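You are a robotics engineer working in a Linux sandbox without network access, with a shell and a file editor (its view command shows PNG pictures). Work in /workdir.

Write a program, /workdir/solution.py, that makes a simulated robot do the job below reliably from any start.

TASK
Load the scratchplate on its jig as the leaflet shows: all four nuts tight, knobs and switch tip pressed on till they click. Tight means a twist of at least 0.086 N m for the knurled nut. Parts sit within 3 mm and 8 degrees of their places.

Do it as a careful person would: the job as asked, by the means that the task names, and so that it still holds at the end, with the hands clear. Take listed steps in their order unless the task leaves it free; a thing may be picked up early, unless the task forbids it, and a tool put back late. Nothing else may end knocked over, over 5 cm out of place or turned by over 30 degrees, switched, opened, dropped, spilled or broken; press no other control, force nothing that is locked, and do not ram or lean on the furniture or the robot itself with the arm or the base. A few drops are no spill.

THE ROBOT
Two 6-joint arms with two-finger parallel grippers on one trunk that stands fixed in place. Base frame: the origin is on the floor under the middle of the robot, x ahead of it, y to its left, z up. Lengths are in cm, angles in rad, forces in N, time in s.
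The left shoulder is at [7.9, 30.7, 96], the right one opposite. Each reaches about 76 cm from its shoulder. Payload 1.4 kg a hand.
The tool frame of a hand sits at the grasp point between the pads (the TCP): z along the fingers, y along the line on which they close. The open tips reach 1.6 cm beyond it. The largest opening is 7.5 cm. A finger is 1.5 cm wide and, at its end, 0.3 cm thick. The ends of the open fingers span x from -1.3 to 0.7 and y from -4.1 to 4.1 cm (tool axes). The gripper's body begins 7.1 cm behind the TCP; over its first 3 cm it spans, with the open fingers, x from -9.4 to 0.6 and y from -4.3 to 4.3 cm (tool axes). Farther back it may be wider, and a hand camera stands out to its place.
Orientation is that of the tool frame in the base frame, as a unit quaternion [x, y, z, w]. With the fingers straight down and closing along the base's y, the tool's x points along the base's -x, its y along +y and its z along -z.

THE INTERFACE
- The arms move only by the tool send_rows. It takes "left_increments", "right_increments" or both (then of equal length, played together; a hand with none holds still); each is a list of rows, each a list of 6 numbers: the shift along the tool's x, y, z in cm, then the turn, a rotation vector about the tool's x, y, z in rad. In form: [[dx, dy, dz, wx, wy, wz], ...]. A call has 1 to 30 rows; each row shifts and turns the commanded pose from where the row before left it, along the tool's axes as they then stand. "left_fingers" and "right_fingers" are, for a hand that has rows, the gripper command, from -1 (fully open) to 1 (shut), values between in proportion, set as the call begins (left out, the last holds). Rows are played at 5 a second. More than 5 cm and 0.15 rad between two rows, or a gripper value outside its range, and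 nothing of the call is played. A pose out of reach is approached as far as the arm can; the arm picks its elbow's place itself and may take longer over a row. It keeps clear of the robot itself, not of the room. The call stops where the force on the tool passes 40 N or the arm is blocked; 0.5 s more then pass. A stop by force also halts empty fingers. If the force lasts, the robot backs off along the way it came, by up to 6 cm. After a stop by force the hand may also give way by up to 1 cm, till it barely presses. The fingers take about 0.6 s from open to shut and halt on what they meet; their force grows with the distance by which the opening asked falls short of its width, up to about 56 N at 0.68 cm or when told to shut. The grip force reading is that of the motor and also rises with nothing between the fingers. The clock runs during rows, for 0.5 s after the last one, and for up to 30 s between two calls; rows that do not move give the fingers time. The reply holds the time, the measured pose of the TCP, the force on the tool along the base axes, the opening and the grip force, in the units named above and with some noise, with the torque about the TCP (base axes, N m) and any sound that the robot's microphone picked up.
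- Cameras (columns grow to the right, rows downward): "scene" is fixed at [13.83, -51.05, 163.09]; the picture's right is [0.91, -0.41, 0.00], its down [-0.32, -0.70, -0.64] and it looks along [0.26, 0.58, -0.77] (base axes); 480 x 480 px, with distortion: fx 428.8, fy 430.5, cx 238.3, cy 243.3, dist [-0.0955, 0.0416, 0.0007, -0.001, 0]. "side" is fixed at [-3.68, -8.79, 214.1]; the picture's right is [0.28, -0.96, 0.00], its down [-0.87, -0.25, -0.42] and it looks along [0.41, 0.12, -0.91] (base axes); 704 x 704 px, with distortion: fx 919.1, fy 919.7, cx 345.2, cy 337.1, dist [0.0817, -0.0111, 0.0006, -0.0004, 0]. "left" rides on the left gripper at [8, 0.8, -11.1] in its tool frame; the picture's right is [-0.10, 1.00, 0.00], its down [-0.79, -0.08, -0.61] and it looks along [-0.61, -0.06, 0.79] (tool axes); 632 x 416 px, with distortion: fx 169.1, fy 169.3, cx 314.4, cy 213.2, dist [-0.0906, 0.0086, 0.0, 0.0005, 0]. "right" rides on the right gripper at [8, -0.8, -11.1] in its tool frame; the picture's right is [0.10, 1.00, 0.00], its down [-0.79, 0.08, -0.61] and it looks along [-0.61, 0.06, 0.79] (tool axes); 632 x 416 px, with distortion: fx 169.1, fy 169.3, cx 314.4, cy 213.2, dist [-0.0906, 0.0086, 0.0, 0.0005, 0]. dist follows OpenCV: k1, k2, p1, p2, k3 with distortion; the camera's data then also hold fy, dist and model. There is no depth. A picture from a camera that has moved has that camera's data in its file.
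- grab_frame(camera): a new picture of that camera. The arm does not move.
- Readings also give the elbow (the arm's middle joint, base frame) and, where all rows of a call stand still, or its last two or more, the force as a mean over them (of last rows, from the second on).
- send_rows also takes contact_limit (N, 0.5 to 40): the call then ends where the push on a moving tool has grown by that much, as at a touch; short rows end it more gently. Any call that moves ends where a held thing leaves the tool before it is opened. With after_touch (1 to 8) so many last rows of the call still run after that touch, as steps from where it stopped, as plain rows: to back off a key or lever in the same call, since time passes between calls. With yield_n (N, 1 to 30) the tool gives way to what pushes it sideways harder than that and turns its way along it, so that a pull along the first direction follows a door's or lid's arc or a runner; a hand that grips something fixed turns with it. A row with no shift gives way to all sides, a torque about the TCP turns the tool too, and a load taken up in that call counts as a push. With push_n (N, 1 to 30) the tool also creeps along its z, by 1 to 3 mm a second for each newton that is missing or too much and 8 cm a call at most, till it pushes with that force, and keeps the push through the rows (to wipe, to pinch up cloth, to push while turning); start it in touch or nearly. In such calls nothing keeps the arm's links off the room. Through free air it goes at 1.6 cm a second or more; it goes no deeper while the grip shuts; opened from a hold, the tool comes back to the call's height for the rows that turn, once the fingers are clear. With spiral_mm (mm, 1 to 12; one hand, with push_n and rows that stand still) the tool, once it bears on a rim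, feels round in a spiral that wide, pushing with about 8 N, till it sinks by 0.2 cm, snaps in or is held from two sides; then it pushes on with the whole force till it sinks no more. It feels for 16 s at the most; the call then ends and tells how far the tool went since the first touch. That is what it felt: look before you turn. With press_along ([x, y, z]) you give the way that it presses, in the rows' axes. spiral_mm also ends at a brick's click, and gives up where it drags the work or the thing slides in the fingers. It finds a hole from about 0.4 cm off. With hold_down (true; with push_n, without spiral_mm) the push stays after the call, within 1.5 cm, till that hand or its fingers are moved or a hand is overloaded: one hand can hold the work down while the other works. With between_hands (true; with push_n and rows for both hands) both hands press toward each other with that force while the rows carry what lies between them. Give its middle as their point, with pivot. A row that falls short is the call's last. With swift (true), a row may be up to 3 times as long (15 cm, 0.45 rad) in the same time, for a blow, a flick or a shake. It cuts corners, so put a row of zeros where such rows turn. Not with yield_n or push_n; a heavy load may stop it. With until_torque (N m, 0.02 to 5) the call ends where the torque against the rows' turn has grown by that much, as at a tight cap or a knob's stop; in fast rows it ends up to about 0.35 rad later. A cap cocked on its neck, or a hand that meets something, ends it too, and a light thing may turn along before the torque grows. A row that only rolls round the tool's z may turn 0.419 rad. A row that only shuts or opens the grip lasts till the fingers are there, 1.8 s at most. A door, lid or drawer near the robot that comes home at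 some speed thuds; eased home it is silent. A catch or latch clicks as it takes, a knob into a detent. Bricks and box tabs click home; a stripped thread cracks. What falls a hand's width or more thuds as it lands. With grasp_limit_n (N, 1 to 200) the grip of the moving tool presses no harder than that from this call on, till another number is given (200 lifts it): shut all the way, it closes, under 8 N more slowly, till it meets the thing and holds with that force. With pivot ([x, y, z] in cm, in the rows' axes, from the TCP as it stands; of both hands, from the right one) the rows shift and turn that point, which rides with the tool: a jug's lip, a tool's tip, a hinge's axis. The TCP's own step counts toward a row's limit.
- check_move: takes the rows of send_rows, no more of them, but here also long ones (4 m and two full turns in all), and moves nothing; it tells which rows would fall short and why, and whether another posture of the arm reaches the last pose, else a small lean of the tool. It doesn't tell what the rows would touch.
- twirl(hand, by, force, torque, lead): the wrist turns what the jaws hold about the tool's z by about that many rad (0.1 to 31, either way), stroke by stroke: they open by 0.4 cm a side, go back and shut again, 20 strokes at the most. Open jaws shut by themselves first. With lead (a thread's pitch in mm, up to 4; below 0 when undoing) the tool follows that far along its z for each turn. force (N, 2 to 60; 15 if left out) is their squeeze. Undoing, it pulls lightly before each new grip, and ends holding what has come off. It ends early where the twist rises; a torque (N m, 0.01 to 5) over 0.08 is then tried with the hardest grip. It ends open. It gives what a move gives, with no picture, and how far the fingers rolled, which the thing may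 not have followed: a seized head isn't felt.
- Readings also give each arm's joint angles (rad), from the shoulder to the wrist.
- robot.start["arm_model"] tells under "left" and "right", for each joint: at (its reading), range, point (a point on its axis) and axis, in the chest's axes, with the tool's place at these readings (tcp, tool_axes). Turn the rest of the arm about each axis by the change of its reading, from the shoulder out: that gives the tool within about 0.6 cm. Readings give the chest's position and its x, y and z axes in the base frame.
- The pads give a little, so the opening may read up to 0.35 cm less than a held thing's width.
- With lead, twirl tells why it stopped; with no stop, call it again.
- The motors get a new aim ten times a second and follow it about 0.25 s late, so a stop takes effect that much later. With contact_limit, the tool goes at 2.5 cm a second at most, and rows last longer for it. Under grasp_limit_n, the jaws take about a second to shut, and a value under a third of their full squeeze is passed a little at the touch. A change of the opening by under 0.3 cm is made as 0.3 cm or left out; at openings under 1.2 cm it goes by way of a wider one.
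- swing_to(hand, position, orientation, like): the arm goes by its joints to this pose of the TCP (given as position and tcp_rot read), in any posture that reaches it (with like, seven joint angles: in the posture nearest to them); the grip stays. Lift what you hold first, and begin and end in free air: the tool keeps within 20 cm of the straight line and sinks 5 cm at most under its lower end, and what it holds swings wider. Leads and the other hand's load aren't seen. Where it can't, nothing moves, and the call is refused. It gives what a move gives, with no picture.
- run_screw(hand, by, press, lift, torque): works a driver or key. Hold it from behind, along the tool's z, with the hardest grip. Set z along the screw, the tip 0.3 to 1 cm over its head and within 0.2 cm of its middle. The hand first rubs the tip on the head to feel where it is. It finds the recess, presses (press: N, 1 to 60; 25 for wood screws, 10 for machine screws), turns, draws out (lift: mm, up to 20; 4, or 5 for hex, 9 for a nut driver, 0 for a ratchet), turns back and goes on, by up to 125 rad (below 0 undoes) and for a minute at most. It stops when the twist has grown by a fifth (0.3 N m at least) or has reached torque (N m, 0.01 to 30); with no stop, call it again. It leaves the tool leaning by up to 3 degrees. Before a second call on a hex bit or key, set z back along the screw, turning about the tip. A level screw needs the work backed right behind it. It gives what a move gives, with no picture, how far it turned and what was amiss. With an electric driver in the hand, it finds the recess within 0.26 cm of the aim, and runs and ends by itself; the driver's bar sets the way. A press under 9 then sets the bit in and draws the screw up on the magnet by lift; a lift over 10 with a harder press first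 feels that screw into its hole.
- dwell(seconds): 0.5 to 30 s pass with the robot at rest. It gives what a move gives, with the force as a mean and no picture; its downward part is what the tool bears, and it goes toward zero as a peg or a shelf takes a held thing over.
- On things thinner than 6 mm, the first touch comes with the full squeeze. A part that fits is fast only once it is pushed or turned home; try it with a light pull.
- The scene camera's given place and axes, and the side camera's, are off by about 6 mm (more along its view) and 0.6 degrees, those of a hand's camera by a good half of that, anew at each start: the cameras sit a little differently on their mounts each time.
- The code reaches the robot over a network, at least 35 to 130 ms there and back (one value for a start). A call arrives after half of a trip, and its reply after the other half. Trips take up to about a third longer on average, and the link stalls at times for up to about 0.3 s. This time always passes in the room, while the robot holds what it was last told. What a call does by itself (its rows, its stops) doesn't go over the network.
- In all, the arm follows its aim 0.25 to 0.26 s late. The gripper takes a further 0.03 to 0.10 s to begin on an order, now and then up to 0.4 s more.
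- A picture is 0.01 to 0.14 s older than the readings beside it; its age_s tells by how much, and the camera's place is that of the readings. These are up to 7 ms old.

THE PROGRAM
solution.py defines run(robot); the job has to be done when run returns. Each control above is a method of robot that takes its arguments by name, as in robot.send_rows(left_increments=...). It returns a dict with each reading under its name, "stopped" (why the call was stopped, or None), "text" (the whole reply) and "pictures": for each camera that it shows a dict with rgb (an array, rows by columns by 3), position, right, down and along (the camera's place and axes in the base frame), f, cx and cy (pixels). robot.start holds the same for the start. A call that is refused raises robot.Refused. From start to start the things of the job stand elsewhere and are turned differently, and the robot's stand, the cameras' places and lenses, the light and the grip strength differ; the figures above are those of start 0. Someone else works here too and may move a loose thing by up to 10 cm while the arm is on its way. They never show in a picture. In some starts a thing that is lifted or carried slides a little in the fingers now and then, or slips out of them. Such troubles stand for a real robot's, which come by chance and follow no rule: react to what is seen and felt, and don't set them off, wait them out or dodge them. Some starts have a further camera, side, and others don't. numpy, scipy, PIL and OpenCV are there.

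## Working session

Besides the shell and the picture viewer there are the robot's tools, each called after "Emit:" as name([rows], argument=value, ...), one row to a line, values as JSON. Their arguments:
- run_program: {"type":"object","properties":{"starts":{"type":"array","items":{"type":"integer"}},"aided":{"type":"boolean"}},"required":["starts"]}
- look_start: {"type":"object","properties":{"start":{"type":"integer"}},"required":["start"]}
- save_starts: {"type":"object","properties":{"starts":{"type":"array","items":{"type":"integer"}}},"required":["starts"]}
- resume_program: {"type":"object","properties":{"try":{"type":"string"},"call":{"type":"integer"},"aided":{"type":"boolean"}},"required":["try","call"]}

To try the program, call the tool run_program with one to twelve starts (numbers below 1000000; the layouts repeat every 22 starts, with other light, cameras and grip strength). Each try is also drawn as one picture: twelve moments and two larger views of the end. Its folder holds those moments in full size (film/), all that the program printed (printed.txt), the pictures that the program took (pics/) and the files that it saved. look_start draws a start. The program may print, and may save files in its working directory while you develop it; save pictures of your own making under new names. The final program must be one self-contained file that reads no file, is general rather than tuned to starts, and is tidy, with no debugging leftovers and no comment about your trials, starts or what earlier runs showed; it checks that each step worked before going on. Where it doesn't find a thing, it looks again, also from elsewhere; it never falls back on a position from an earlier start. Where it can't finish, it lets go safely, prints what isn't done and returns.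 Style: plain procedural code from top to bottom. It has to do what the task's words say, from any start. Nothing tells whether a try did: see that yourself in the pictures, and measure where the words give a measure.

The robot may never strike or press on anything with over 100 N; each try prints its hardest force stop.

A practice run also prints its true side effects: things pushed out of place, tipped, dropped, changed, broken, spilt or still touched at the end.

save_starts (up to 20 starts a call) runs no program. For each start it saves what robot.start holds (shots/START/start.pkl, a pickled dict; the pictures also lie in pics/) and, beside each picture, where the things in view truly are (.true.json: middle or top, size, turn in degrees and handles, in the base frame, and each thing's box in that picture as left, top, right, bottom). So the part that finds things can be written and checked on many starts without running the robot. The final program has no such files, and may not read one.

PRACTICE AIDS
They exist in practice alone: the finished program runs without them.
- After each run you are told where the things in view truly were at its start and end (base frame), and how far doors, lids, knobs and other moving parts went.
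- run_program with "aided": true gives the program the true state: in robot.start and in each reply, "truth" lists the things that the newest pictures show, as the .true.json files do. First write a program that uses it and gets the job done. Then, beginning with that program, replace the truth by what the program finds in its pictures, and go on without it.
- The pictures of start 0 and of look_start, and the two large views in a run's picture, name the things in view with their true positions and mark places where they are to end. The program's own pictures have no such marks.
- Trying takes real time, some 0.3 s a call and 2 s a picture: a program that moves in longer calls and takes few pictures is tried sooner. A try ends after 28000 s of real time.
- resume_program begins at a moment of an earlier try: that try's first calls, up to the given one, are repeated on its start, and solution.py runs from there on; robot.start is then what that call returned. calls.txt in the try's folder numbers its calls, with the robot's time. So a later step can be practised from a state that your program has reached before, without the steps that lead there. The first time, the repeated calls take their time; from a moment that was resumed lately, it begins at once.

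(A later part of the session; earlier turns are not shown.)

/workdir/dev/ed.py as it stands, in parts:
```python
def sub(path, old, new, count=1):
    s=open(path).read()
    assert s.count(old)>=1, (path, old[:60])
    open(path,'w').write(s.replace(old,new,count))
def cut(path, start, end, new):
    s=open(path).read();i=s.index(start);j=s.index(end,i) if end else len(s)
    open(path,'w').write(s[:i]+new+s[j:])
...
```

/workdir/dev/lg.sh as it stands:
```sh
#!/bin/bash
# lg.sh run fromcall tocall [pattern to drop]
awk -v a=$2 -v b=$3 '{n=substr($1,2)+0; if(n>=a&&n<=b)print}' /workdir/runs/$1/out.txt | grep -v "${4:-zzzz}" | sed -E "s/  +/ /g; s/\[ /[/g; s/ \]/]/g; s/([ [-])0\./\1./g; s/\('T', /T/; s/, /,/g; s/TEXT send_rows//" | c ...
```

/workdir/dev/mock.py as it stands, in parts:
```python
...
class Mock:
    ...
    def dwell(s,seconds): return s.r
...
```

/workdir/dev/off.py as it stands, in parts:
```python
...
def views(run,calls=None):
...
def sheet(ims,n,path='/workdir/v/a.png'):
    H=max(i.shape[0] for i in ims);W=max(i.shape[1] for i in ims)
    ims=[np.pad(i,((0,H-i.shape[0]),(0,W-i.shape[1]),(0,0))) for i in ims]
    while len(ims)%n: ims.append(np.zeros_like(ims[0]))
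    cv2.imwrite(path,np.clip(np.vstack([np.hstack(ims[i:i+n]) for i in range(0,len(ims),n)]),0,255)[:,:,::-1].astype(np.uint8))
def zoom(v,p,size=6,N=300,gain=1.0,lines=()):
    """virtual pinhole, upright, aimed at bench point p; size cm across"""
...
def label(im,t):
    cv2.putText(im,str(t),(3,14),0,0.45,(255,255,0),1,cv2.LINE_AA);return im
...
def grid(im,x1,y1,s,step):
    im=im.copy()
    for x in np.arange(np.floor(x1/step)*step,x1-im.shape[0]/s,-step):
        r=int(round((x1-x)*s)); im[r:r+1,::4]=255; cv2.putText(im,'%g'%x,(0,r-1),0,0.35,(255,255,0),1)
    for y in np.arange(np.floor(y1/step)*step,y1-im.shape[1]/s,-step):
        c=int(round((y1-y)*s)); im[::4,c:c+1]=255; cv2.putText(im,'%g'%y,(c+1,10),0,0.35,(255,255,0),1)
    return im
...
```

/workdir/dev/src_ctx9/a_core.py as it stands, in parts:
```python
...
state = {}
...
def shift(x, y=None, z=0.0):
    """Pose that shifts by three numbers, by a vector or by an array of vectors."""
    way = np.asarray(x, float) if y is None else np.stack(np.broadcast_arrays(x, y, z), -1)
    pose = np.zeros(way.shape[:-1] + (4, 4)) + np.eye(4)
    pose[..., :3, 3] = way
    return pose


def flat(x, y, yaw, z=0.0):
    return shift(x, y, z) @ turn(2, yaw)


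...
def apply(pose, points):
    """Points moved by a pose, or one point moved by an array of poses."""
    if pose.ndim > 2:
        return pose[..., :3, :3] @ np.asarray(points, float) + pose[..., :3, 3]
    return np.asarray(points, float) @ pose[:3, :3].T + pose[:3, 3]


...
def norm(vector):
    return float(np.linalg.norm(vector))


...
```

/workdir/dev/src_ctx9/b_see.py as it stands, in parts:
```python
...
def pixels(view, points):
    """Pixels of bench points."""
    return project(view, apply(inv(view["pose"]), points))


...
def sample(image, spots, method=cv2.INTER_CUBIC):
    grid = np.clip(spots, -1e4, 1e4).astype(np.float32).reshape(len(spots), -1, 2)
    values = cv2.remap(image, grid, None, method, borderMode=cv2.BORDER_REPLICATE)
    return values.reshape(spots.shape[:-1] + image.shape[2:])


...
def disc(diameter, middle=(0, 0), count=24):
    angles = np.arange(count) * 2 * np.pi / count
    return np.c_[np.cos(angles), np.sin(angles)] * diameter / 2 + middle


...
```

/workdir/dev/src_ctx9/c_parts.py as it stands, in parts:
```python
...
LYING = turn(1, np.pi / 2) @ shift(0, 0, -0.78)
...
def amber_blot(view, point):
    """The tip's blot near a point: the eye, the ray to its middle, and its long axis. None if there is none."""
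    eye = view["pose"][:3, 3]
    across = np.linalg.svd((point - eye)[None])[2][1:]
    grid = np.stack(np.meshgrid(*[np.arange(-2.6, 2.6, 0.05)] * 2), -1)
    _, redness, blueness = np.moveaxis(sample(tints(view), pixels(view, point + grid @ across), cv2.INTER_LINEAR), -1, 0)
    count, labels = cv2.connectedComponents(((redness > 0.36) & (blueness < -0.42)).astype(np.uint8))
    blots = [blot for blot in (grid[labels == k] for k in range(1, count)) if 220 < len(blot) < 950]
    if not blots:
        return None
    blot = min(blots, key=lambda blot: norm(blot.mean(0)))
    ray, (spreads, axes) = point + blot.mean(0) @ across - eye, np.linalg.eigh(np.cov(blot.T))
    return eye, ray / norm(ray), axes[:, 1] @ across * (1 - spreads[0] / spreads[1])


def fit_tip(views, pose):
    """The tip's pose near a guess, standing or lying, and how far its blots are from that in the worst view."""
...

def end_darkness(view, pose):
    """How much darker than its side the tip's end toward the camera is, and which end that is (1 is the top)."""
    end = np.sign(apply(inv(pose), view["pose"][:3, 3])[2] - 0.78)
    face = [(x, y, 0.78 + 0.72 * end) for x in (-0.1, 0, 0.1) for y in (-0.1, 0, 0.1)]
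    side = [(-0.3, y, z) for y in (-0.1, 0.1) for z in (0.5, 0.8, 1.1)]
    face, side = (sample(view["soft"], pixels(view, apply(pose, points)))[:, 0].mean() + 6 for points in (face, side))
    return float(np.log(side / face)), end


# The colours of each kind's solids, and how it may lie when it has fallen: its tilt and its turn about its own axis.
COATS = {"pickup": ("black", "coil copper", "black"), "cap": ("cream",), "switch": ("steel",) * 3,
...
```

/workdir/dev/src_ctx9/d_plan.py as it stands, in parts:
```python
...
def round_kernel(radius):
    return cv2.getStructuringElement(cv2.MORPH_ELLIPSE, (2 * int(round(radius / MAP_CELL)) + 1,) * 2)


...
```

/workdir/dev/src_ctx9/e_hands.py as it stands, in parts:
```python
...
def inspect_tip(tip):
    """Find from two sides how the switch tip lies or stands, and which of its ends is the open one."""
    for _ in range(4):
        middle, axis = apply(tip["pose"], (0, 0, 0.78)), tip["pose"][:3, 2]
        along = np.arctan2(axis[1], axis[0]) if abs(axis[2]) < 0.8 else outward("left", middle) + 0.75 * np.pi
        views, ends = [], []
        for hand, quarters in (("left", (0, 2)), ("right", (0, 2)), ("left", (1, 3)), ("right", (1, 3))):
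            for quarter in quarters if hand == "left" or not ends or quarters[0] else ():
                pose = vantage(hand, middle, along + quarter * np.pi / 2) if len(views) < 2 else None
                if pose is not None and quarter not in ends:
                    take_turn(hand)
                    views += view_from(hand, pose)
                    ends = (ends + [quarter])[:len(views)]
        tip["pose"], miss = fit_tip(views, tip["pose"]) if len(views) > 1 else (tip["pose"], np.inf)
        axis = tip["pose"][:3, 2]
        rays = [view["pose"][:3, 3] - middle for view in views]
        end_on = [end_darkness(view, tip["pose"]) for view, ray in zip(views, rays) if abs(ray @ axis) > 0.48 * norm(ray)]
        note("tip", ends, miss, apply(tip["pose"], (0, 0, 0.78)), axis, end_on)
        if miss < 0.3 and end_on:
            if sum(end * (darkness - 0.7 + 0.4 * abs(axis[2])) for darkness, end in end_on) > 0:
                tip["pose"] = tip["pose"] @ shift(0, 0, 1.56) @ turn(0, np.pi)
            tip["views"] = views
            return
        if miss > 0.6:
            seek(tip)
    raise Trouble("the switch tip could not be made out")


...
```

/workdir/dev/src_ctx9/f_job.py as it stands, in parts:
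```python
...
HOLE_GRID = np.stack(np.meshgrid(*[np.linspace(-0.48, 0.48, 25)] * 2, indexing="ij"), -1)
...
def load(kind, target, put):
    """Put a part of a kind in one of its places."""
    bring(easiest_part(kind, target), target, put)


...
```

View /workdir/v/a.png

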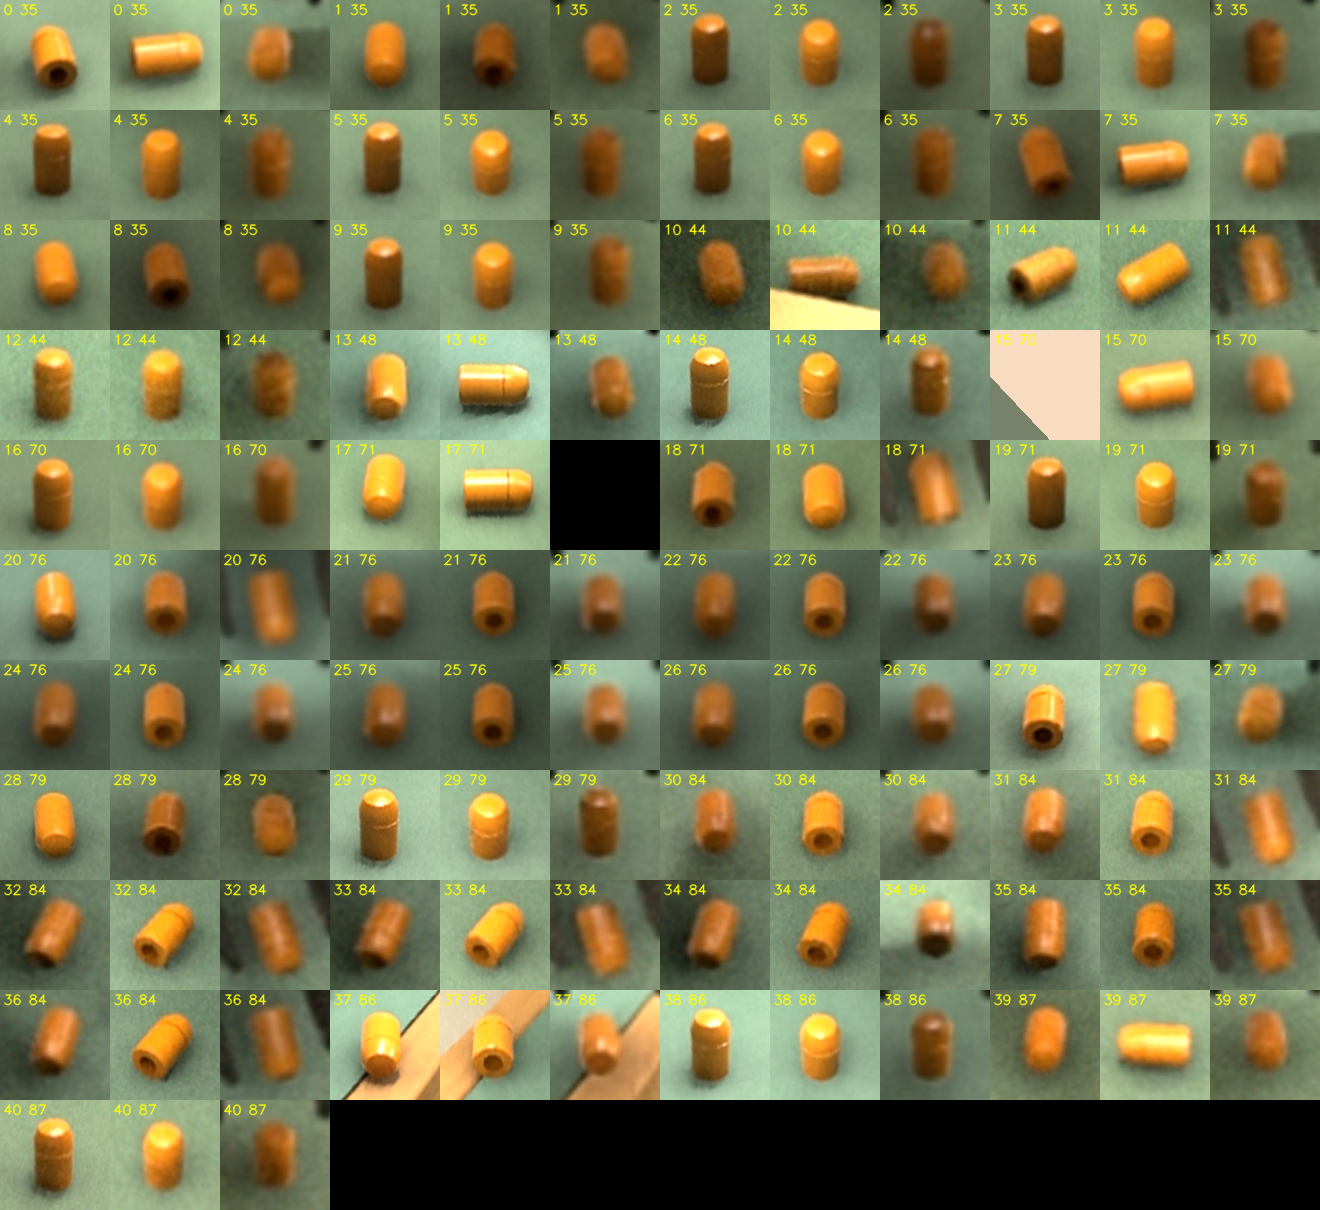

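```bash
cd /workdir && cat > dev/w15.py <<'E'
exec(open('dev/off.py').read())
D=pickle.load(open('dev/tips.pkl','rb'))
OPEN={0:0,1:1,7:0,8:1,11:0,18:0,20:1,21:1,22:1,23:1,24:1,25:1,26:1,27:0,28:1,30:1,31:1,32:1,33:1,34:1,35:1,36:1,37:1}
def feat(v,p,a):
    eye=v['pose'][:3,3];ray=(eye-p)/norm(eye-p)
    if abs(ray@a)<0.45: return None
    a=a*np.sign(ray@a);face=p+0.78*a
    across=np.linalg.svd(ray[None])[2][1:];inpl=np.linalg.svd(a[None])[2][1:]
    g=np.stack(np.meshgrid(*[np.linspace(-0.24,0.24,13)]*2),-1).reshape(-1,2)
    out=[]
    rgb=v['rgb'].astype('f4')
    for im in (rgb,cv2.GaussianBlur(rgb,(0,0),0.5)):
      for r in (0.3,):
        ring=np.vstack([[0,0],disc(2*r,count=10)])@inpl
        val=sample(im,pixels(v,face+(g@across)[:,None]+ring))
        side=sample(im,pixels(v,p+np.vstack([[0,0],disc(0.3,count=6)])@across)).mean(0)
        for A,S in ((val[...,0],side[0]),(val[...,0]-val[...,1],side[0]-side[1]),(val[...,0]-val[...,2],side[0]-side[2])):
            s=np.sort(A[:,1:],1)
            out.append((s[:,:2].mean(1)-A[:,0]).max()/S)
    return np.array(out)
P,N=[],[]
for k,(run,c,p,a,V) in enumerate(D):
    for j,v in enumerate(V[:2]):
        if (k,j)==(15,0): continue
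        f=feat(v,p,a)
        if f is None: continue
        (P if OPEN.get(k)==j else N).append(np.r_[k,norm(v['pose'][:3,3]-p),f])
print(np.array(P).round(2));print(np.array(N).round(2))
E
python3 dev/w15.py
```

```text
[[ 0.   13.32  0.14  0.06  0.13  0.14  0.06  0.13]
 [ 1.   12.97  0.13 -0.06  0.07  0.12 -0.07  0.05]
 [ 7.   13.37  0.11 -0.03  0.05  0.09 -0.03  0.02]
 [ 8.   12.43  0.22  0.12  0.19  0.21  0.1   0.18]
 [11.   13.94  0.14 -0.01  0.07  0.14 -0.03  0.05]
 [18.   12.4   0.16  0.02  0.11  0.17  0.    0.09]
 [20.   12.5   0.12 -0.    0.07  0.11 -0.01  0.05]
 [21.   13.04  0.25  0.13  0.21  0.24  0.11  0.2 ]
 [22.   12.93  0.25  0.15  0.21  0.24  0.13  0.2 ]
 [23.   12.85  0.2   0.13  0.17  0.2   0.11  0.17]
 [24.   12.86  0.21  0.12  0.18  0.2   0.1   0.17]
 [25.   13.    0.27  0.14  0.24  0.26  0.12  0.23]
 [26.   12.9   0.24  0.17  0.23  0.23  0.16  0.22]
 [27.   13.06  0.16  0.13  0.17  0.16  0.11  0.16]
 [28.   13.05  0.13 -0.02  0.04  0.13 -0.04  0.02]
 [30.   13.    0.19  0.08  0.14  0.19  0.07  0.13]
 [31.   13.14  0.19  0.1   0.15  0.19  0.09  0.14]
 [32.   12.48  0.2   0.11  0.16  0.18  0.09  0.14]
 [33.   12.33  0.19  0.1   0.16  0.18  0.09  0.14]
 [34.   12.07  0.16  0.09  0.14  0.16  0.08  0.13]
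 [35.   12.99  0.18  0.1   0.13  0.18  0.08  0.12]
 [36.   11.56  0.23  0.13  0.2   0.22  0.12  0.18]
 [37.   13.07  0.14  0.08  0.11  0.13  0.08  0.1 ]]
[[ 1.   13.24 -0.   -0.15 -0.08 -0.   -0.16 -0.09]
 [ 2.   12.71 -0.1  -0.21 -0.14 -0.11 -0.23 -0.16]
 [ 2.   13.37 -0.11 -0.17 -0.1  -0.12 -0.18 -0.12]
 [ 3.   12.9  -0.18 -0.25 -0.12 -0.18 -0.27 -0.14]
 [ 3.   13.14 -0.14 -0.23 -0.21 -0.16 -0.23 -0.21]
 [ 4.   10.91 -0.04 -0.09 -0.04 -0.04 -0.1  -0.05]
 [ 5.   13.6  -0.13 -0.17 -0.13 -0.15 -0.18 -0.15]
 [ 5.   12.7  -0.19 -0.12 -0.03 -0.2  -0.13 -0.05]
 [ 6.   13.49 -0.14 -0.17 -0.11 -0.15 -0.17 -0.13]
 [ 6.   12.68 -0.2  -0.12 -0.02 -0.2  -0.13 -0.04]
 [ 8.   13.75  0.01 -0.1  -0.03  0.   -0.1  -0.04]
 [ 9.   12.68 -0.05 -0.1  -0.07 -0.06 -0.13 -0.09]
 [ 9.   13.46 -0.04 -0.09 -0.07 -0.05 -0.1  -0.08]
 [10.   12.97  0.03 -0.08 -0.02  0.02 -0.1  -0.03]
 [12.   13.11 -0.02 -0.11 -0.02 -0.03 -0.12 -0.04]
 [12.   15.12 -0.06 -0.19 -0.09 -0.06 -0.18 -0.1 ]
 [13.   13.1  -0.02 -0.22 -0.17 -0.02 -0.22 -0.18]
 [14.   12.55 -0.01  0.38  0.3  -0.01  0.16  0.19]
 [14.   13.29  0.   -0.02  0.   -0.   -0.04 -0.01]
 [16.   12.77 -0.02 -0.04 -0.02 -0.02 -0.04 -0.02]
 [16.   15.26 -0.01 -0.14 -0.07 -0.02 -0.16 -0.09]
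 [17.   12.73  0.06 -0.06  0.01  0.05 -0.06  0.01]
 [18.   13.64  0.   -0.23 -0.13 -0.   -0.22 -0.13]
 [19.   12.9  -0.06 -0.23 -0.1  -0.06 -0.25 -0.13]
 [19.   12.99 -0.05 -0.03  0.   -0.06 -0.05 -0.01]
 [20.   13.36  0.01 -0.24 -0.14  0.01 -0.25 -0.14]
 [21.   12.86  0.04 -0.17 -0.12  0.03 -0.19 -0.12]
 [22.   12.86 -0.01 -0.13 -0.13 -0.   -0.15 -0.14]
 [23.   12.8   0.06 -0.14 -0.08  0.06 -0.15 -0.09]
 [24.   12.98  0.02 -0.17 -0.09  0.02 -0.17 -0.1 ]
 [25.   12.9   0.01 -0.16 -0.04  0.01 -0.17 -0.05]
 [26.   12.78  0.04 -0.16 -0.09  0.03 -0.16 -0.09]
 [27.   22.82  0.02 -0.04 -0.06  0.02 -0.06 -0.07]
 [28.   13.13  0.02 -0.15 -0.06  0.02 -0.15 -0.07]
 [29.   12.83 -0.03  0.17  0.16 -0.03  0.06  0.09]
 [29.   13.17  0.02 -0.03  0.    0.02 -0.04 -0.  ]
 [30.   13.14  0.01 -0.11 -0.05  0.   -0.11 -0.05]
 [31.   13.12  0.02 -0.05 -0.    0.02 -0.06  0.  ]
 [32.   13.85  0.12 -0.02 -0.    0.11 -0.03 -0.  ]
 [33.   14.08  0.08 -0.06 -0.    0.07 -0.07 -0.01]
 [34.   14.19  0.06 -0.06 -0.01  0.05 -0.07 -0.01]
 [35.   13.09  0.04 -0.02 -0.01  0.03 -0.02 -0.01]
 [36.   14.7   0.06 -0.02  0.    0.04 -0.03 -0.  ]
 [37.   12.9   0.   -0.05 -0.06 -0.01 -0.06 -0.06]
 [38.   12.78 -0.02  0.23  0.15 -0.02  0.2   0.12]
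 [38.   13.38  0.01  0.13  0.08  0.01  0.07  0.04]
 [39.   12.9  -0.   -0.1  -0.04 -0.01 -0.1  -0.04]
 [40.   12.76 -0.03 -0.04 -0.02 -0.04 -0.05 -0.02]
 [40.   15.37 -0.08 -0.11 -0.07 -0.09 -0.12 -0.09]]
```

```bash
cd /workdir && cat > dev/w15.py <<'E'
exec(open('dev/off.py').read())
D=pickle.load(open('dev/tips.pkl','rb'))
OPEN={0:0,1:1,7:0,8:1,11:0,18:0,20:1,21:1,22:1,23:1,24:1,25:1,26:1,27:0,28:1,30:1,31:1,32:1,33:1,34:1,35:1,36:1,37:1}
def feat(v,p,a):
    eye=v['pose'][:3,3];ray=(eye-p)/norm(eye-p)
    if abs(ray@a)<0.45: return None
    a=a*np.sign(ray@a);face=p+0.78*a
    across=np.linalg.svd(ray[None])[2][1:];inpl=np.linalg.svd(a[None])[2][1:]
    g=np.stack(np.meshgrid(*[np.linspace(-0.2,0.2,11)]*2),-1).reshape(-1,2)
    out=[]
    rgb=cv2.GaussianBlur(v['rgb'].astype('f4'),(0,0),0.4)
    for r in (0.26,0.3,0.34):
        ring=np.vstack([[0,0],disc(2*r,count=12)])@inpl
        val=sample(rgb,pixels(v,face+(g@across)[:,None]+ring))
        for k in (0,0.3,0.5):
            A=np.log(np.maximum(val[...,0]-k*val[...,1],0)+12)
            s=np.sort(A[:,1:],1)
            for n in (1,3,6,12):
                out.append((s[:,:n].mean(1)-A[:,0]).max())
    return np.array(out)
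P,N=[],[]
for k,(run,c,p,a,V) in enumerate(D):
    for j,v in enumerate(V[:2]):
        if (k,j)==(15,0): continue
        f=feat(v,p,a)
        if f is None: continue
        (P if OPEN.get(k)==j else N).append(f)
P,N=np.array(P),np.array(N)
import itertools
for i,nm in enumerate(itertools.product((0.26,0.3,0.34),(0,0.3,0.5),(1,3,6,12))):
    print(nm,np.percentile(P[:,i],[0,10,50]).round(2),np.percentile(N[:,i],[100,90,50]).round(2),round((P[:,i].mean()-N[:,i].mean())/(P[:,i].std()+N[:,i].std()),2))
E
python3 dev/w15.py
```

```text
(0.26, 0, 1) [0.15 0.19 0.33] [ 0.38  0.11 -0.06] 1.57
(0.26, 0, 3) [0.18 0.22 0.36] [ 0.42  0.15 -0.04] 1.6
(0.26, 0, 6) [0.21 0.31 0.42] [ 0.47  0.18 -0.02] 1.65
(0.26, 0, 12) [0.32 0.43 0.54] [0.62 0.3  0.15] 1.43
(0.26, 0.3, 1) [0.08 0.11 0.3 ] [ 0.33  0.06 -0.09] 1.59
(0.26, 0.3, 3) [0.13 0.15 0.31] [ 0.36  0.09 -0.08] 1.65
(0.26, 0.3, 6) [0.17 0.24 0.38] [ 0.41  0.17 -0.05] 1.76
(0.26, 0.3, 12) [0.28 0.37 0.49] [0.55 0.3  0.13] 1.46
(0.26, 0.5, 1) [0.03 0.08 0.27] [ 0.25  0.02 -0.11] 1.67
(0.26, 0.5, 3) [0.08 0.11 0.28] [ 0.29  0.07 -0.09] 1.7
(0.26, 0.5, 6) [0.14 0.17 0.33] [ 0.35  0.13 -0.07] 1.83
(0.26, 0.5, 12) [0.25 0.32 0.45] [0.47 0.28 0.14] 1.45
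(0.3, 0, 1) [0.17 0.26 0.41] [ 0.42  0.13 -0.06] 1.73
(0.3, 0, 3) [0.19 0.29 0.43] [ 0.47  0.16 -0.05] 1.72
(0.3, 0, 6) [0.24 0.36 0.48] [ 0.51  0.22 -0.02] 1.67
(0.3, 0, 12) [0.38 0.51 0.63] [0.67 0.35 0.17] 1.53
(0.3, 0.3, 1) [0.13 0.16 0.33] [ 0.34  0.07 -0.11] 1.77
(0.3, 0.3, 3) [0.15 0.18 0.35] [ 0.4   0.12 -0.09] 1.76
(0.3, 0.3, 6) [0.19 0.25 0.42] [ 0.44  0.21 -0.06] 1.77
(0.3, 0.3, 12) [0.34 0.44 0.56] [0.59 0.34 0.14] 1.57
(0.3, 0.5, 1) [0.03 0.08 0.28] [ 0.26 -0.   -0.17] 1.71
(0.3, 0.5, 3) [0.09 0.1  0.31] [ 0.33  0.09 -0.15] 1.75
(0.3, 0.5, 6) [0.13 0.18 0.36] [ 0.37  0.12 -0.12] 1.86
(0.3, 0.5, 12) [0.31 0.39 0.5 ] [0.5  0.3  0.13] 1.56
(0.34, 0, 1) [0.17 0.28 0.43] [ 0.43  0.15 -0.05] 1.7
(0.34, 0, 3) [0.2  0.33 0.45] [ 0.49  0.18 -0.04] 1.7
(0.34, 0, 6) [0.24 0.4  0.5 ] [ 0.56  0.26 -0.02] 1.61
(0.34, 0, 12) [0.44 0.59 0.69] [0.72 0.38 0.17] 1.58
(0.34, 0.3, 1) [0.12 0.2  0.34] [ 0.33  0.07 -0.12] 1.79
(0.34, 0.3, 3) [0.14 0.21 0.38] [ 0.41  0.13 -0.1 ] 1.77
(0.34, 0.3, 6) [0.19 0.3  0.43] [ 0.47  0.23 -0.06] 1.74
(0.34, 0.3, 12) [0.39 0.51 0.6 ] [0.63 0.37 0.15] 1.61
(0.34, 0.5, 1) [0.   0.08 0.29] [ 0.24  0.   -0.18] 1.68
(0.34, 0.5, 3) [0.08 0.1  0.31] [ 0.33  0.09 -0.16] 1.73
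(0.34, 0.5, 6) [0.13 0.17 0.37] [ 0.38  0.11 -0.13] 1.83
(0.34, 0.5, 12) [0.35 0.44 0.54] [0.54 0.31 0.13] 1.61
```

```bash
cd /workdir && cat > dev/e20.py <<'E'
exec(open('/workdir/dev/ed.py').read())
cut(C,'    count, labels = cv2.connectedComponents(((redness','    if not blots:','''    amber = cv2.morphologyEx(((redness > 0.36) & (blueness < -0.42)).astype(np.uint8), cv2.MORPH_CLOSE, round_kernel(0.3))
    outlines = cv2.findContours(amber, cv2.RETR_EXTERNAL, cv2.CHAIN_APPROX_SIMPLE)[0]
    filled = [cv2.fillConvexPoly(np.zeros_like(amber), cv2.convexHull(outline), 1) for outline in outlines]
    blots = [grid[mask > 0] for mask in filled if 150 < mask.sum() < 1050]
''')
cut(C,'def end_darkness','# The colours of each kind','''def hollowness(view, middle, axis, length, diameter):
    """How much the end of a round part toward the camera looks like a dark hole in a lighter ring.

    Also which end that is: 1 is the one that the axis points to."""
    ray = view["pose"][:3, 3] - middle
    end, across, on_face = np.sign(ray @ axis), np.linalg.svd(ray[None])[2][1:], np.linalg.svd(axis[None])[2][1:]
    centres = middle + end * axis * length / 2 + HOLE_GRID[6:-6, 6:-6].reshape(-1, 1, 2) @ across
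    red = view["rgb"][..., 0].astype(np.float32)
    face = sample(red, pixels(view, centres + np.vstack([(0, 0), disc(0.72 * diameter, count=10)]) @ on_face))
    side = sample(red, pixels(view, middle + disc(0.3, count=6) @ across)).mean()
    return float((np.sort(face[:, 1:], 1)[:, :2].mean(1) - face[:, 0]).max() / side), end


''')
sub(E,'end_on = [end_darkness(view, tip["pose"]) for view','end_on = [hollowness(view, middle, axis, 1.56, 0.84) for view')
sub(E,'''        axis = tip["pose"][:3, 2]
        rays''','''        middle, axis = apply(tip["pose"], (0, 0, 0.78)), tip["pose"][:3, 2]
        rays''')
sub(E,'sum(end * (darkness - 0.7 + 0.4 * abs(axis[2])) for darkness, end in end_on)','sum(end * (hollow - 0.085) for hollow, end in end_on)')
E
python3 dev/e20.py; cat dev/ed.py; cat > dev/w16.py <<'E'
exec(open('dev/off.py').read())
D=pickle.load(open('dev/tips.pkl','rb'))
OPEN={0:0,1:1,7:0,8:1,11:0,18:0,20:1,21:1,22:1,23:1,24:1,25:1,26:1,27:0,28:1,30:1,31:1,32:1,33:1,34:1,35:1,36:1,37:1}
state.update(parts=[])
for k,(run,c,p,a,V) in enumerate(D):
    for v in V: v['soft']=cv2.GaussianBlur(v['rgb'].astype(np.float32),(0,0),0.7)
    if k==15: continue
    pose=flat(p[0],p[1],np.arctan2(a[1],a[0]),0.42)@LYING if abs(a[2])<0.5 else shift(p[0],p[1],0)
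    f,miss=fit_tip(V[:2],pose);m=apply(f,(0,0,.78));ax=f[:3,2]
    g,miss2=fit_tip(V[:2]+V[2:]*3,f)
    h=[(j==OPEN.get(k),round(hollowness(v,m,ax,1.56,.84)[0],2)) for j,v in enumerate(V[:2]) if abs((v['pose'][:3,3]-m)@ax)>0.48*norm(v['pose'][:3,3]-m)]
    print(k,round(miss,2),(m-p).round(2),round(abs(ax@a),3),round(miss2,2),(apply(g,(0,0,.78))-m).round(2),h)
E
python3 dev/w16.py
```

```text
def sub(path, old, new, count=1):
    s=open(path).read()
    assert s.count(old)>=1, (path, old[:60])
    open(path,'w').write(s.replace(old,new,count))
def cut(path, start, end, new):
    s=open(path).read();i=s.index(start);j=s.index(end,i) if end else len(s)
    open(path,'w').write(s[:i]+new+s[j:])
A,B,C,D,E,F,G,H=['/workdir/src/'+n+'.py' for n in 'a_core b_see c_parts d_plan e_hands f_job g_fasten h_run'.split()]
0 0.06 [0.03 0.02 0.  ] 0.999 0.15 [-0.12 -0.01  0.  ] [(True, 0.15)]
1 0.02 [0.01 0.02 0.  ] 1.0 0.05 [-0.01 -0.05  0.  ] [(False, -0.0), (True, 0.12)]
2 0.17 [ 0.01 -0.02  0.  ] 1.0 0.24 [0.08 0.05 0.  ] [(False, -0.09), (False, -0.19)]
3 0.09 [ 0.   -0.02  0.  ] 1.0 0.1 [-0.01  0.03  0.  ] [(False, -0.16), (False, -0.18)]
4 0.13 [-0.  0.  0.] 1.0 0.14 [0.04 0.09 0.  ] [(False, -0.04)]
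5 0.17 [-0.   -0.01  0.  ] 1.0 0.16 [0.04 0.06 0.  ] [(False, -0.13), (False, -0.21)]
6 0.15 [ 0.   -0.01  0.  ] 1.0 0.14 [0.03 0.02 0.  ] [(False, -0.14), (False, -0.24)]
7 0.06 [0.03 0.01 0.  ] 1.0 0.07 [-0.02  0.01  0.  ] [(True, 0.11)]
8 0.03 [0.02 0.03 0.  ] 1.0 0.1 [ 0.02 -0.08  0.  ] [(False, 0.0), (True, 0.24)]
9 0.04 [-0.   -0.01  0.  ] 1.0 0.07 [ 0.   -0.08  0.  ] [(False, -0.05), (False, -0.05)]
10 0.15 [ 0.03 -0.03  0.  ] 0.999 0.23 [ 0.03 -0.13  0.  ] [(False, 0.01)]
11 0.05 [-0.  0.  0.] 1.0 0.1 [-0.01 -0.07  0.  ] [(True, 0.15)]
12 0.05 [ 0.01 -0.02  0.  ] 1.0 0.09 [-0.    0.06  0.  ] [(False, -0.03), (False, -0.06)]
13 0.07 [ 0.01 -0.03  0.  ] 1.0 0.15 [-0.12 -0.04  0.  ] [(False, -0.02)]
14 0.13 [ 0.01 -0.02  0.  ] 1.0 0.2 [0.07 0.02 0.  ] [(False, -0.0), (False, 0.0)]
16 0.06 [ 0. -0.  0.] 1.0 0.09 [-0.    0.05  0.  ] [(False, -0.01), (False, -0.01)]
17 0.17 [ 0.03 -0.01  0.  ] 0.999 0.17 [-0.01  0.    0.  ] [(False, 0.06)]
18 0.07 [ 0. -0.  0.] 1.0 0.13 [ 0.01 -0.12  0.  ] [(True, 0.18), (False, 0.0)]
19 0.03 [ 0.   -0.01  0.  ] 1.0 0.06 [0.01 0.03 0.  ] [(False, -0.05), (False, -0.06)]
20 0.02 [-0.02 -0.01  0.  ] 1.0 0.05 [ 0.07 -0.    0.  ] [(False, -0.01), (True, 0.12)]
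21 0.05 [-0.    0.02  0.  ] 1.0 0.08 [0.04 0.03 0.  ] [(False, 0.04), (True, 0.25)]
22 0.05 [-0. -0.  0.] 1.0 0.07 [0.03 0.03 0.  ] [(False, -0.01), (True, 0.25)]
23 0.05 [-0.01 -0.    0.  ] 1.0 0.08 [0.01 0.04 0.  ] [(False, 0.06), (True, 0.2)]
24 0.07 [-0.02  0.01  0.  ] 1.0 0.08 [ 0.04 -0.01  0.  ] [(False, 0.02), (True, 0.22)]
25 0.06 [-0.02 -0.    0.  ] 0.999 0.11 [0.02 0.05 0.  ] [(False, 0.01), (True, 0.28)]
26 0.06 [-0.  0.  0.] 1.0 0.11 [0.06 0.05 0.  ] [(False, 0.04), (True, 0.26)]
27 0.09 [0.   0.01 0.  ] 1.0 0.15 [-0.08 -0.02  0.  ] [(True, 0.17), (False, 0.02)]
28 0.01 [-0.  0.  0.] 1.0 0.06 [-0.05 -0.07  0.  ] [(False, 0.02), (True, 0.14)]
29 0.14 [ 0.01 -0.02  0.  ] 1.0 0.23 [0.08 0.05 0.  ] [(False, -0.03), (False, 0.02)]
30 0.04 [-0.02 -0.03  0.  ] 1.0 0.08 [0.06 0.06 0.  ] [(False, 0.02), (True, 0.21)]
31 0.06 [-0.02 -0.02  0.  ] 1.0 0.14 [-0.02  0.15  0.  ] [(False, 0.02), (True, 0.2)]
32 0.03 [0.01 0.01 0.  ] 1.0 0.07 [-0.    0.09  0.  ] [(False, 0.11), (True, 0.19)]
33 0.02 [0.01 0.01 0.  ] 1.0 0.09 [0.03 0.08 0.  ] [(False, 0.08), (True, 0.2)]
34 0.02 [0.   0.01 0.  ] 1.0 0.08 [ 0.01 -0.09  0.  ] [(False, 0.06), (True, 0.16)]
35 0.02 [-0.01 -0.01  0.  ] 1.0 0.09 [0.  0.1 0. ] [(False, 0.04), (True, 0.19)]
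36 0.02 [-0.02 -0.06  0.  ] 0.997 0.06 [-0.02  0.07  0.  ] [(False, 0.05), (True, 0.22)]
37 0.08 [0.   0.01 0.  ] 1.0 0.14 [0.02 0.06 0.  ] [(False, -0.01), (True, 0.14)]
38 0.11 [ 0.01 -0.02  0.  ] 1.0 0.19 [-0.02  0.11  0.  ] [(False, -0.02), (False, 0.01)]
39 0.07 [0.04 0.   0.  ] 0.999 0.09 [-0.02 -0.02  0.  ] [(False, -0.01)]
40 0.03 [ 0.   -0.02  0.  ] 1.0 0.06 [-0.    0.05  0.  ] [(False, -0.04), (False, -0.09)]
```

```bash
cd /workdir && grep -n CK runs/024_start74/out.txt | cut -c1-40 | tr '\n' ' '; echo; a=$(grep "CK jack" runs/024_start74/out.txt | sed -E 's/^\[([0-9]+).*/\1/'); W=170 dev/lg.sh 024_start74 $a 2000 "zzz" | head -90
```

```text
13:[61 93s] CK pickup 24:[79 128s] CK pickup 49:[120 203s] CK pickup 60:[136 236s] CK cap 71:[151 263s] CK cap 82:[167 297s] CK cap 94:[186 328s] CK pot 117:[219 386s] CK pot 130:[239 418s] CK jack 143:[260 453s] CK switch 156:[283 494s] CK plate 
[239 418s] seated T[-3.7,-9.5],90.0,0,[1.4,4.5])
[239 418s] CK jack
[239 418s] plan switch left True -.04
[240 422s] pick switch left [1.089 .2 .]
[241 422s] fit .306 .668 [-.022 .027 -. -. -. -.064] (160,162)
[243 427s] lag [.028 -.083 -.009 .002 -.001 .002] width 1.7 1.76 26.3 T[-19.2,-2.7],-31.0,0,[.0,5.0])
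[244 427s] held .374 [.066 .016 .015 .002 -.002 -.033] (125,128)
[246 432s] slid? .6669907 .6898065 .08 1.075 1.075 [-. . -.] [-4.891 4.752 3.734] T[-5.0,4.7],-92.0,0,[3.8,8.8])
[249 436s] align [.137 -.029 .109 -.003 .002 .001] (178,184)
[252 440s] align [.001 -.135 .013 -.002 .004 -.005] (179,183)
[254 442s] align [.037 -.069 .011 .002 -. -.002] (180,183)
[255 444s] peck [. .] .0 [.044 -.036 -.417]
[257 448s] down [.092 .001 -.103 .001 -.002 .002] (158,163) T[-4.9,4.8],-92.0,0,[1.0,6.0])
[260 453s] seated T[-4.9,4.8],-92.0,0,[1.0,6.0])
[260 453s] CK switch
[260 453s] plan plate left True -.36
[261 457s] pick plate left [-.127 .6 -.]
[262 457s] fit .736 .715 [-.017 .095 . . -. .] (46,54)
[264 462s] lag [.011 -.037 -.136 .002 -.001 .001] width 3.51 3.68 55.4 T[2.3,-30.6],-97.0,0,[1.2,1.4])
[265 462s] held .72 [.07 -.001 .105 .001 .002 .002] (43,52)
[268 470s] plate .625 [.005 .162 6.69] [6.708 6.674 6.639 6.737] [.008 -.11 .01] (65,65) T[.0,.5],-90.0,6,[6.1,8.3])
[270 472s] plate .617 [-.026 -.073 6.225] [6.191 6.191 6.192 6.324] [-. -.11 -.001] (64,64) T[.0,.2],-90.0,6,[5.7,7.8])
[272 476s] plate .598 [-.039 .115 5.198] [5.15 5.16 5.17 5.311] [-.002 -.111 .003] (61,61) T[-.1,.4],-90.0,6,[4.7,6.7])
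[275 479s] plate .591 [-.042 .023 4.808] [4.767 4.772 4.778 4.913] [-.001 -.108 -.002] (57,57) T[.0,.2],-90.0,6,[4.3,6.3])
[277 483s] plate .52 [-.121 .063 3.982] [3.905 3.933 3.96 4.13] [-.006 -.119 -.002] (66,66) T[-.1,.3],-90.0,6,[3.5,5.6])
[277 483s] peck [. .]
[283 494s] laid .656 [-.048 .034 .089 -.002 .001 -.001] [.083 .094 .106 .117 .067 .081 .095] T[-.1,.3],-90.0,0,[3.6,3.8])
[283 494s] CK plate
[283 494s] plan nut left True -.04
[284 501s] pick nut left [.785 .2 .]
[285 501s] fit .52 .522 [-.12 -.12 -. -. . -.] (0,7)
[287 505s] lag [.001 .007 .015 -.005 .006 .008] width 1.44 1.52 29.3 T[-20.7,-19.4],-98.0,1,[1.3,1.8])
[288 505s] held .546 [-.122 -.009 .008 -.003 .005 .008] (0,0)
[290 509s] slid? .71176535 .71176535 .0 1.021 1.044 [.12 -. .18] [-4.717 4.706 7.237] T[-4.8,4.8],-70.0,1,[7.2,7.7])
[293 513s] align [-.085 .026 -.068 .001 .002 -.002] (49,49)
[296 517s] align [-.055 .001 -.137 -.004 .002 -.002] (49,49)
[297 519s] peck [. .] .0 [-.208 .039 -.39]
[299 523s] down [-.14 .205 .146 -.002 .002 -.001] (46,46) T[-5.1,4.9],-70.0,0,[4.5,4.9])
[303 533s] arc [. .1 .] 1.28 -1.12
[305 538s] nut at 3.8 .363 (57,57) T[-4.9,4.8],153.0,0,[4.3,4.7])
[337 637s] tighten 1.6 False 1.47 .06 [.019 -.011 -.048]
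[339 646s] tighten 1.6 False 1.44 .07 [.229 -.021 -.028]
[341 656s] tighten 1.6 False 1.44 .1 [.099 -.021 .002]
[343 660s]  stopped in row 7 (left hand): the torque grew by the amount asked; the commanded pose is now the measured one
[343 662s] tighten .293 True 1.46 -.03 [. . .]
[345 669s] tighten 1.6 False .0 .04 [-.361 -.801 -.288]
[347 676s] tighten 1.6 False .0 .01 [-.421 -.491 -.448]
[349 684s] tighten 1.6 False .0 .05 [-.381 -.561 -.428]
[351 691s] tighten 1.6 False .0 .04 [-.311 -.581 -.428]
[355 696s] nut at 4.55 .153 (106,107) T[-5.0,4.6],140.0,4,[4.8,5.4])
[361 702s] plan nut left True -.12
[363 709s] pick nut left [-1.833 .3 .]
[364 709s] fit .335 .625 [.041 -.256 -. -. . .] (0,0)
[366 713s] lag [.039 -.272 -.013 .001 -.012 .004] width .0 1.52 .1 T[-20.7,-30.9],-123.0,0,[1.3,1.7])
[368 715s] plan nut left True -.12
[369 718s] pick nut left [-2.094 .3 .]
[370 718s] fit .341 .58 [.213 -.14 -. -. -. -.] (0,0)
[372 723s] lag [-.09 -.31 .032 .002 -.008 .007] width .0 1.52 .0 T[-20.7,-30.9],-122.0,0,[1.3,1.7])
[380 731s] blot [-25.43 -25.267 .19] .609 1.0
[380 731s] blot [-25.4 -27.345 .19] .585 1.0
[380 731s] blot [-25.385 -30.97 .19] .567 1.0
[380 731s] blot [-25.43 -25.267 .19] .609 1.0
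[380 731s] blot [-25.443 -37.744 .19] .678 1.0
[386 743s] close [-25.364 -38.024 .19] .441 1.0 2 T[-20.7,-30.9],-122.0,0,[1.3,1.7])
[392 757s] close [-25.388 -24.433 .19] .464 1.0 2 T[-20.7,-23.2],-90.0,0,[1.3,1.7])
[413 781s] blot [-5.102 -27.474 .19] .678 1.0
[413 781s] blot [-5.471 -38.084 .19] .585 1.0
[413 781s] blot [-25.396 -35.076 .19] .694 1.0
[413 781s] blot [-25.342 -30.82 .19] .624 1.0
[413 781s] blot [-25.437 -44.968 .19] .7 1.0
[419 794s] close [-25.306 -44.662 .19] .44 1.0 2 T[-20.7,-30.9],-122.0,0,[1.3,1.7])
[425 807s] close [-25.35 -35.726 .19] .386 1.0 2 T[-20.7,-30.9],-122.0,0,[1.3,1.7])
[431 820s] close [-5.145 -27.262 .19] .557 1.0 2 T[-20.7,-27.0],-90.0,0,[1.3,1.7])
[460 855s] blot [-5.135 -27.146 .19] .714 1.0
[460 855s] blot [-5.302 -38.002 .19] .584 1.0
[460 855s] blot [-25.348 -25.181 .19] .692 1.0
[460 855s] blot [-25.326 -18.197 .19] .652 1.0
[460 855s] blot [-25.54 -34.758 .19] .61 1.0
[468 873s] close [-25.352 -17.442 .19] .403 1.0 2 T[-20.7,-23.2],-90.0,0,[1.3,1.7])
[470 876s] real 1264.78 cpu 57.331 rss 343
```

```bash
cd /workdir && sed -n 300,356p runs/024_start74/calls.txt | cut -c1-220; cat runs/024_start74/printed.txt | tail; cat > dev/w17.py <<'E'
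exec(open('dev/off.py').read())
V=views('024_start74',range(297,366))
print([v['call'] for v in V])
for v in V[:4]: print(v['call'],[(t['name'][:10],t['centre'],t['yaw'],t['tilt'],t['foot_top_z']) for t in v['truth'] if 'toggle' in t['name'] or 'plate' in t['name']])
sheet([label(zoom(v,(-4.8,4.8,4.3),12,400,1.3),v['call']) for v in V[:3]]+[label(zoom(v,(-2,2,3.3),34,400,1.3),v['call']) for v in V[:3]],3)
E
python3 dev/w17.py
```

```text
300 528.2 s send_rows
301 529.9 s send_rows
302 531.3 s send_rows
303 532.6 s send_rows
304 538.3 s send_rows
305 538.3 s grab_frame
306 540.1 s send_rows
307 541.9 s send_rows
308 543.7 s send_rows
309 546.2 s send_rows
310 549.8 s send_rows
311 552.3 s send_rows
312 555.9 s send_rows
313 558.8 s send_rows
314 562.4 s send_rows
315 565.0 s send_rows
316 568.6 s send_rows
317 571.5 s send_rows
318 575.1 s send_rows
319 578.0 s send_rows
320 581.6 s send_rows
321 584.1 s send_rows
322 587.7 s send_rows
323 590.2 s send_rows
324 593.8 s send_rows
325 596.3 s send_rows
326 599.9 s send_rows
327 602.5 s send_rows
328 606.1 s send_rows
329 609.0 s send_rows
330 612.8 s send_rows
331 615.5 s send_rows
332 619.1 s send_rows
333 622.0 s send_rows
334 625.6 s send_rows
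335 628.5 s send_rows
336 632.1 s send_rows
337 636.8 s send_rows
338 640.4 s send_rows
339 646.4 s send_rows
340 649.9 s send_rows
341 656.3 s send_rows
342 659.8 s send_rows
343 662.3 s send_rows
344 664.8 s send_rows
345 668.8 s send_rows
346 672.4 s send_rows
347 676.3 s send_rows
348 679.9 s send_rows
349 683.8 s send_rows
350 687.4 s send_rows
351 691.3 s send_rows
352 692.9 s send_rows
353 694.4 s send_rows
354 695.5 s dwell
355 695.5 s grab_frame
356 697.8 s send_rows
Stopped because the nut was not found. Not done: nut, nut, nut, nut, tip, knob, knob.
[299, 305, 355, 358, 361, 364]
299 [('toggle swi', [44.9, 32.8, 77.5], -91.0, 0, [75.0, 80.0]), ('tortoisesh', [49.8, 28.3, 77.7], -90.0, 0, [77.6, 77.8])]
305 [('toggle swi', [44.9, 32.8, 77.5], -94.0, 0, [75.0, 80.0]), ('tortoisesh', [49.8, 28.2, 77.7], -90.0, 0, [77.6, 77.8])]
355 [('toggle swi', [44.9, 32.6, 78.6], -90.0, 4, [76.0, 81.1]), ('tortoisesh', [49.8, 28.1, 78.5], -90.0, 4, [77.4, 79.7])]
358 [('toggle swi', [44.2, 32.4, 79.8], -87.0, 8, [77.2, 82.4]), ('tortoisesh', [49.4, 28.2, 79.3], -86.0, 8, [77.9, 80.7])]
```

View /workdir/v/a.png

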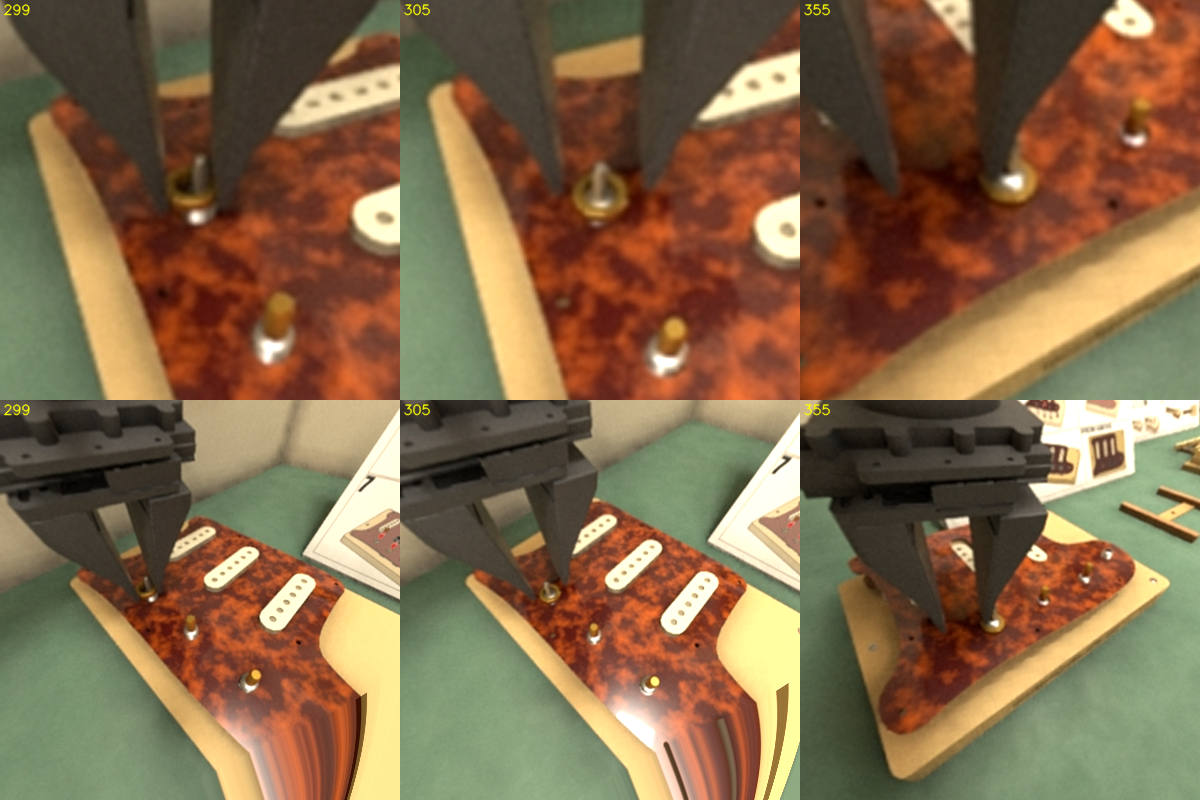

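```bash
cd /workdir && grep -h "tighten" runs/02[34]_*/out.txt | awk '$5=="True"{print $7}' | sort -n | awk '{a[NR]=$1}END{print NR,a[1],a[int(NR*.1)],a[int(NR*.5)],a[int(NR*.9)],a[NR]}'; grep -h "tighten" runs/02[34]_*/out.txt | awk '$6<1.28||$6>1.68' | head -20; cat > solution.py <<'E'
def run(robot):
    print(robot.start["text"])
    r=robot.grab_frame(camera="left")
    print(robot.dwell(seconds=0.5)["text"])
E
```

```text
80 -0.2 -0.13 -0.08 -0.02 0.05
[576 1324s]     tighten 1.598 False 0.0 -0.02 [-0.  0.  0.]
[704 1372s]     tighten 1.6 False 0.46 0.1 [ 0.115  0.026 -0.358]
[871 1795s]     tighten 1.6 False 0.0 -0.01 [ 0.047  0.456 -0.306]
[873 1804s]     tighten 1.6 False 0.0 0.06 [-0.363  0.526 -0.376]
[739 1527s]     tighten 1.6 False 0.0 0.02 [-0.769 -0.408 -0.019]
[741 1535s]     tighten 1.6 False 0.0 0.05 [-0.809 -0.458 -0.099]
[743 1543s]     tighten 1.6 False 0.0 0.1 [-0.919 -0.358 -0.209]
[745 1551s]     tighten 1.6 False 0.0 0.02 [-0.919 -0.408 -0.199]
[757 1573s]     tighten 0.164 False 0.0 0.01 [-0. -0.  0.]
[602 1313s]     tighten 1.6 False 0.0 0.08 [ 0.229  0.399 -0.367]
[604 1322s]     tighten 1.6 False 0.0 0.07 [ 0.229  0.339 -0.377]
[606 1327s]     tighten 0.006 False 0.0 0.01 [-0.  0.  0.]
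[345 669s]     tighten 1.6 False 0.0 0.04 [-0.361 -0.801 -0.288]
[347 676s]     tighten 1.6 False 0.0 0.01 [-0.421 -0.491 -0.448]
[349 684s]     tighten 1.6 False 0.0 0.05 [-0.381 -0.561 -0.428]
[351 691s]     tighten 1.6 False 0.0 0.04 [-0.311 -0.581 -0.428]
[603 1234s]     tighten 1.6 False 0.0 0.02 [-1.238  0.231 -0.066]
[605 1242s]     tighten 1.6 False 0.0 0.05 [-0.988  0.621 -0.096]
[607 1250s]     tighten 1.6 False 0.04 0.02 [-1.148  0.391 -0.086]
[810 1810s]     tighten 1.592 False 0.0 0.07 [-0.  0. -0.]
```

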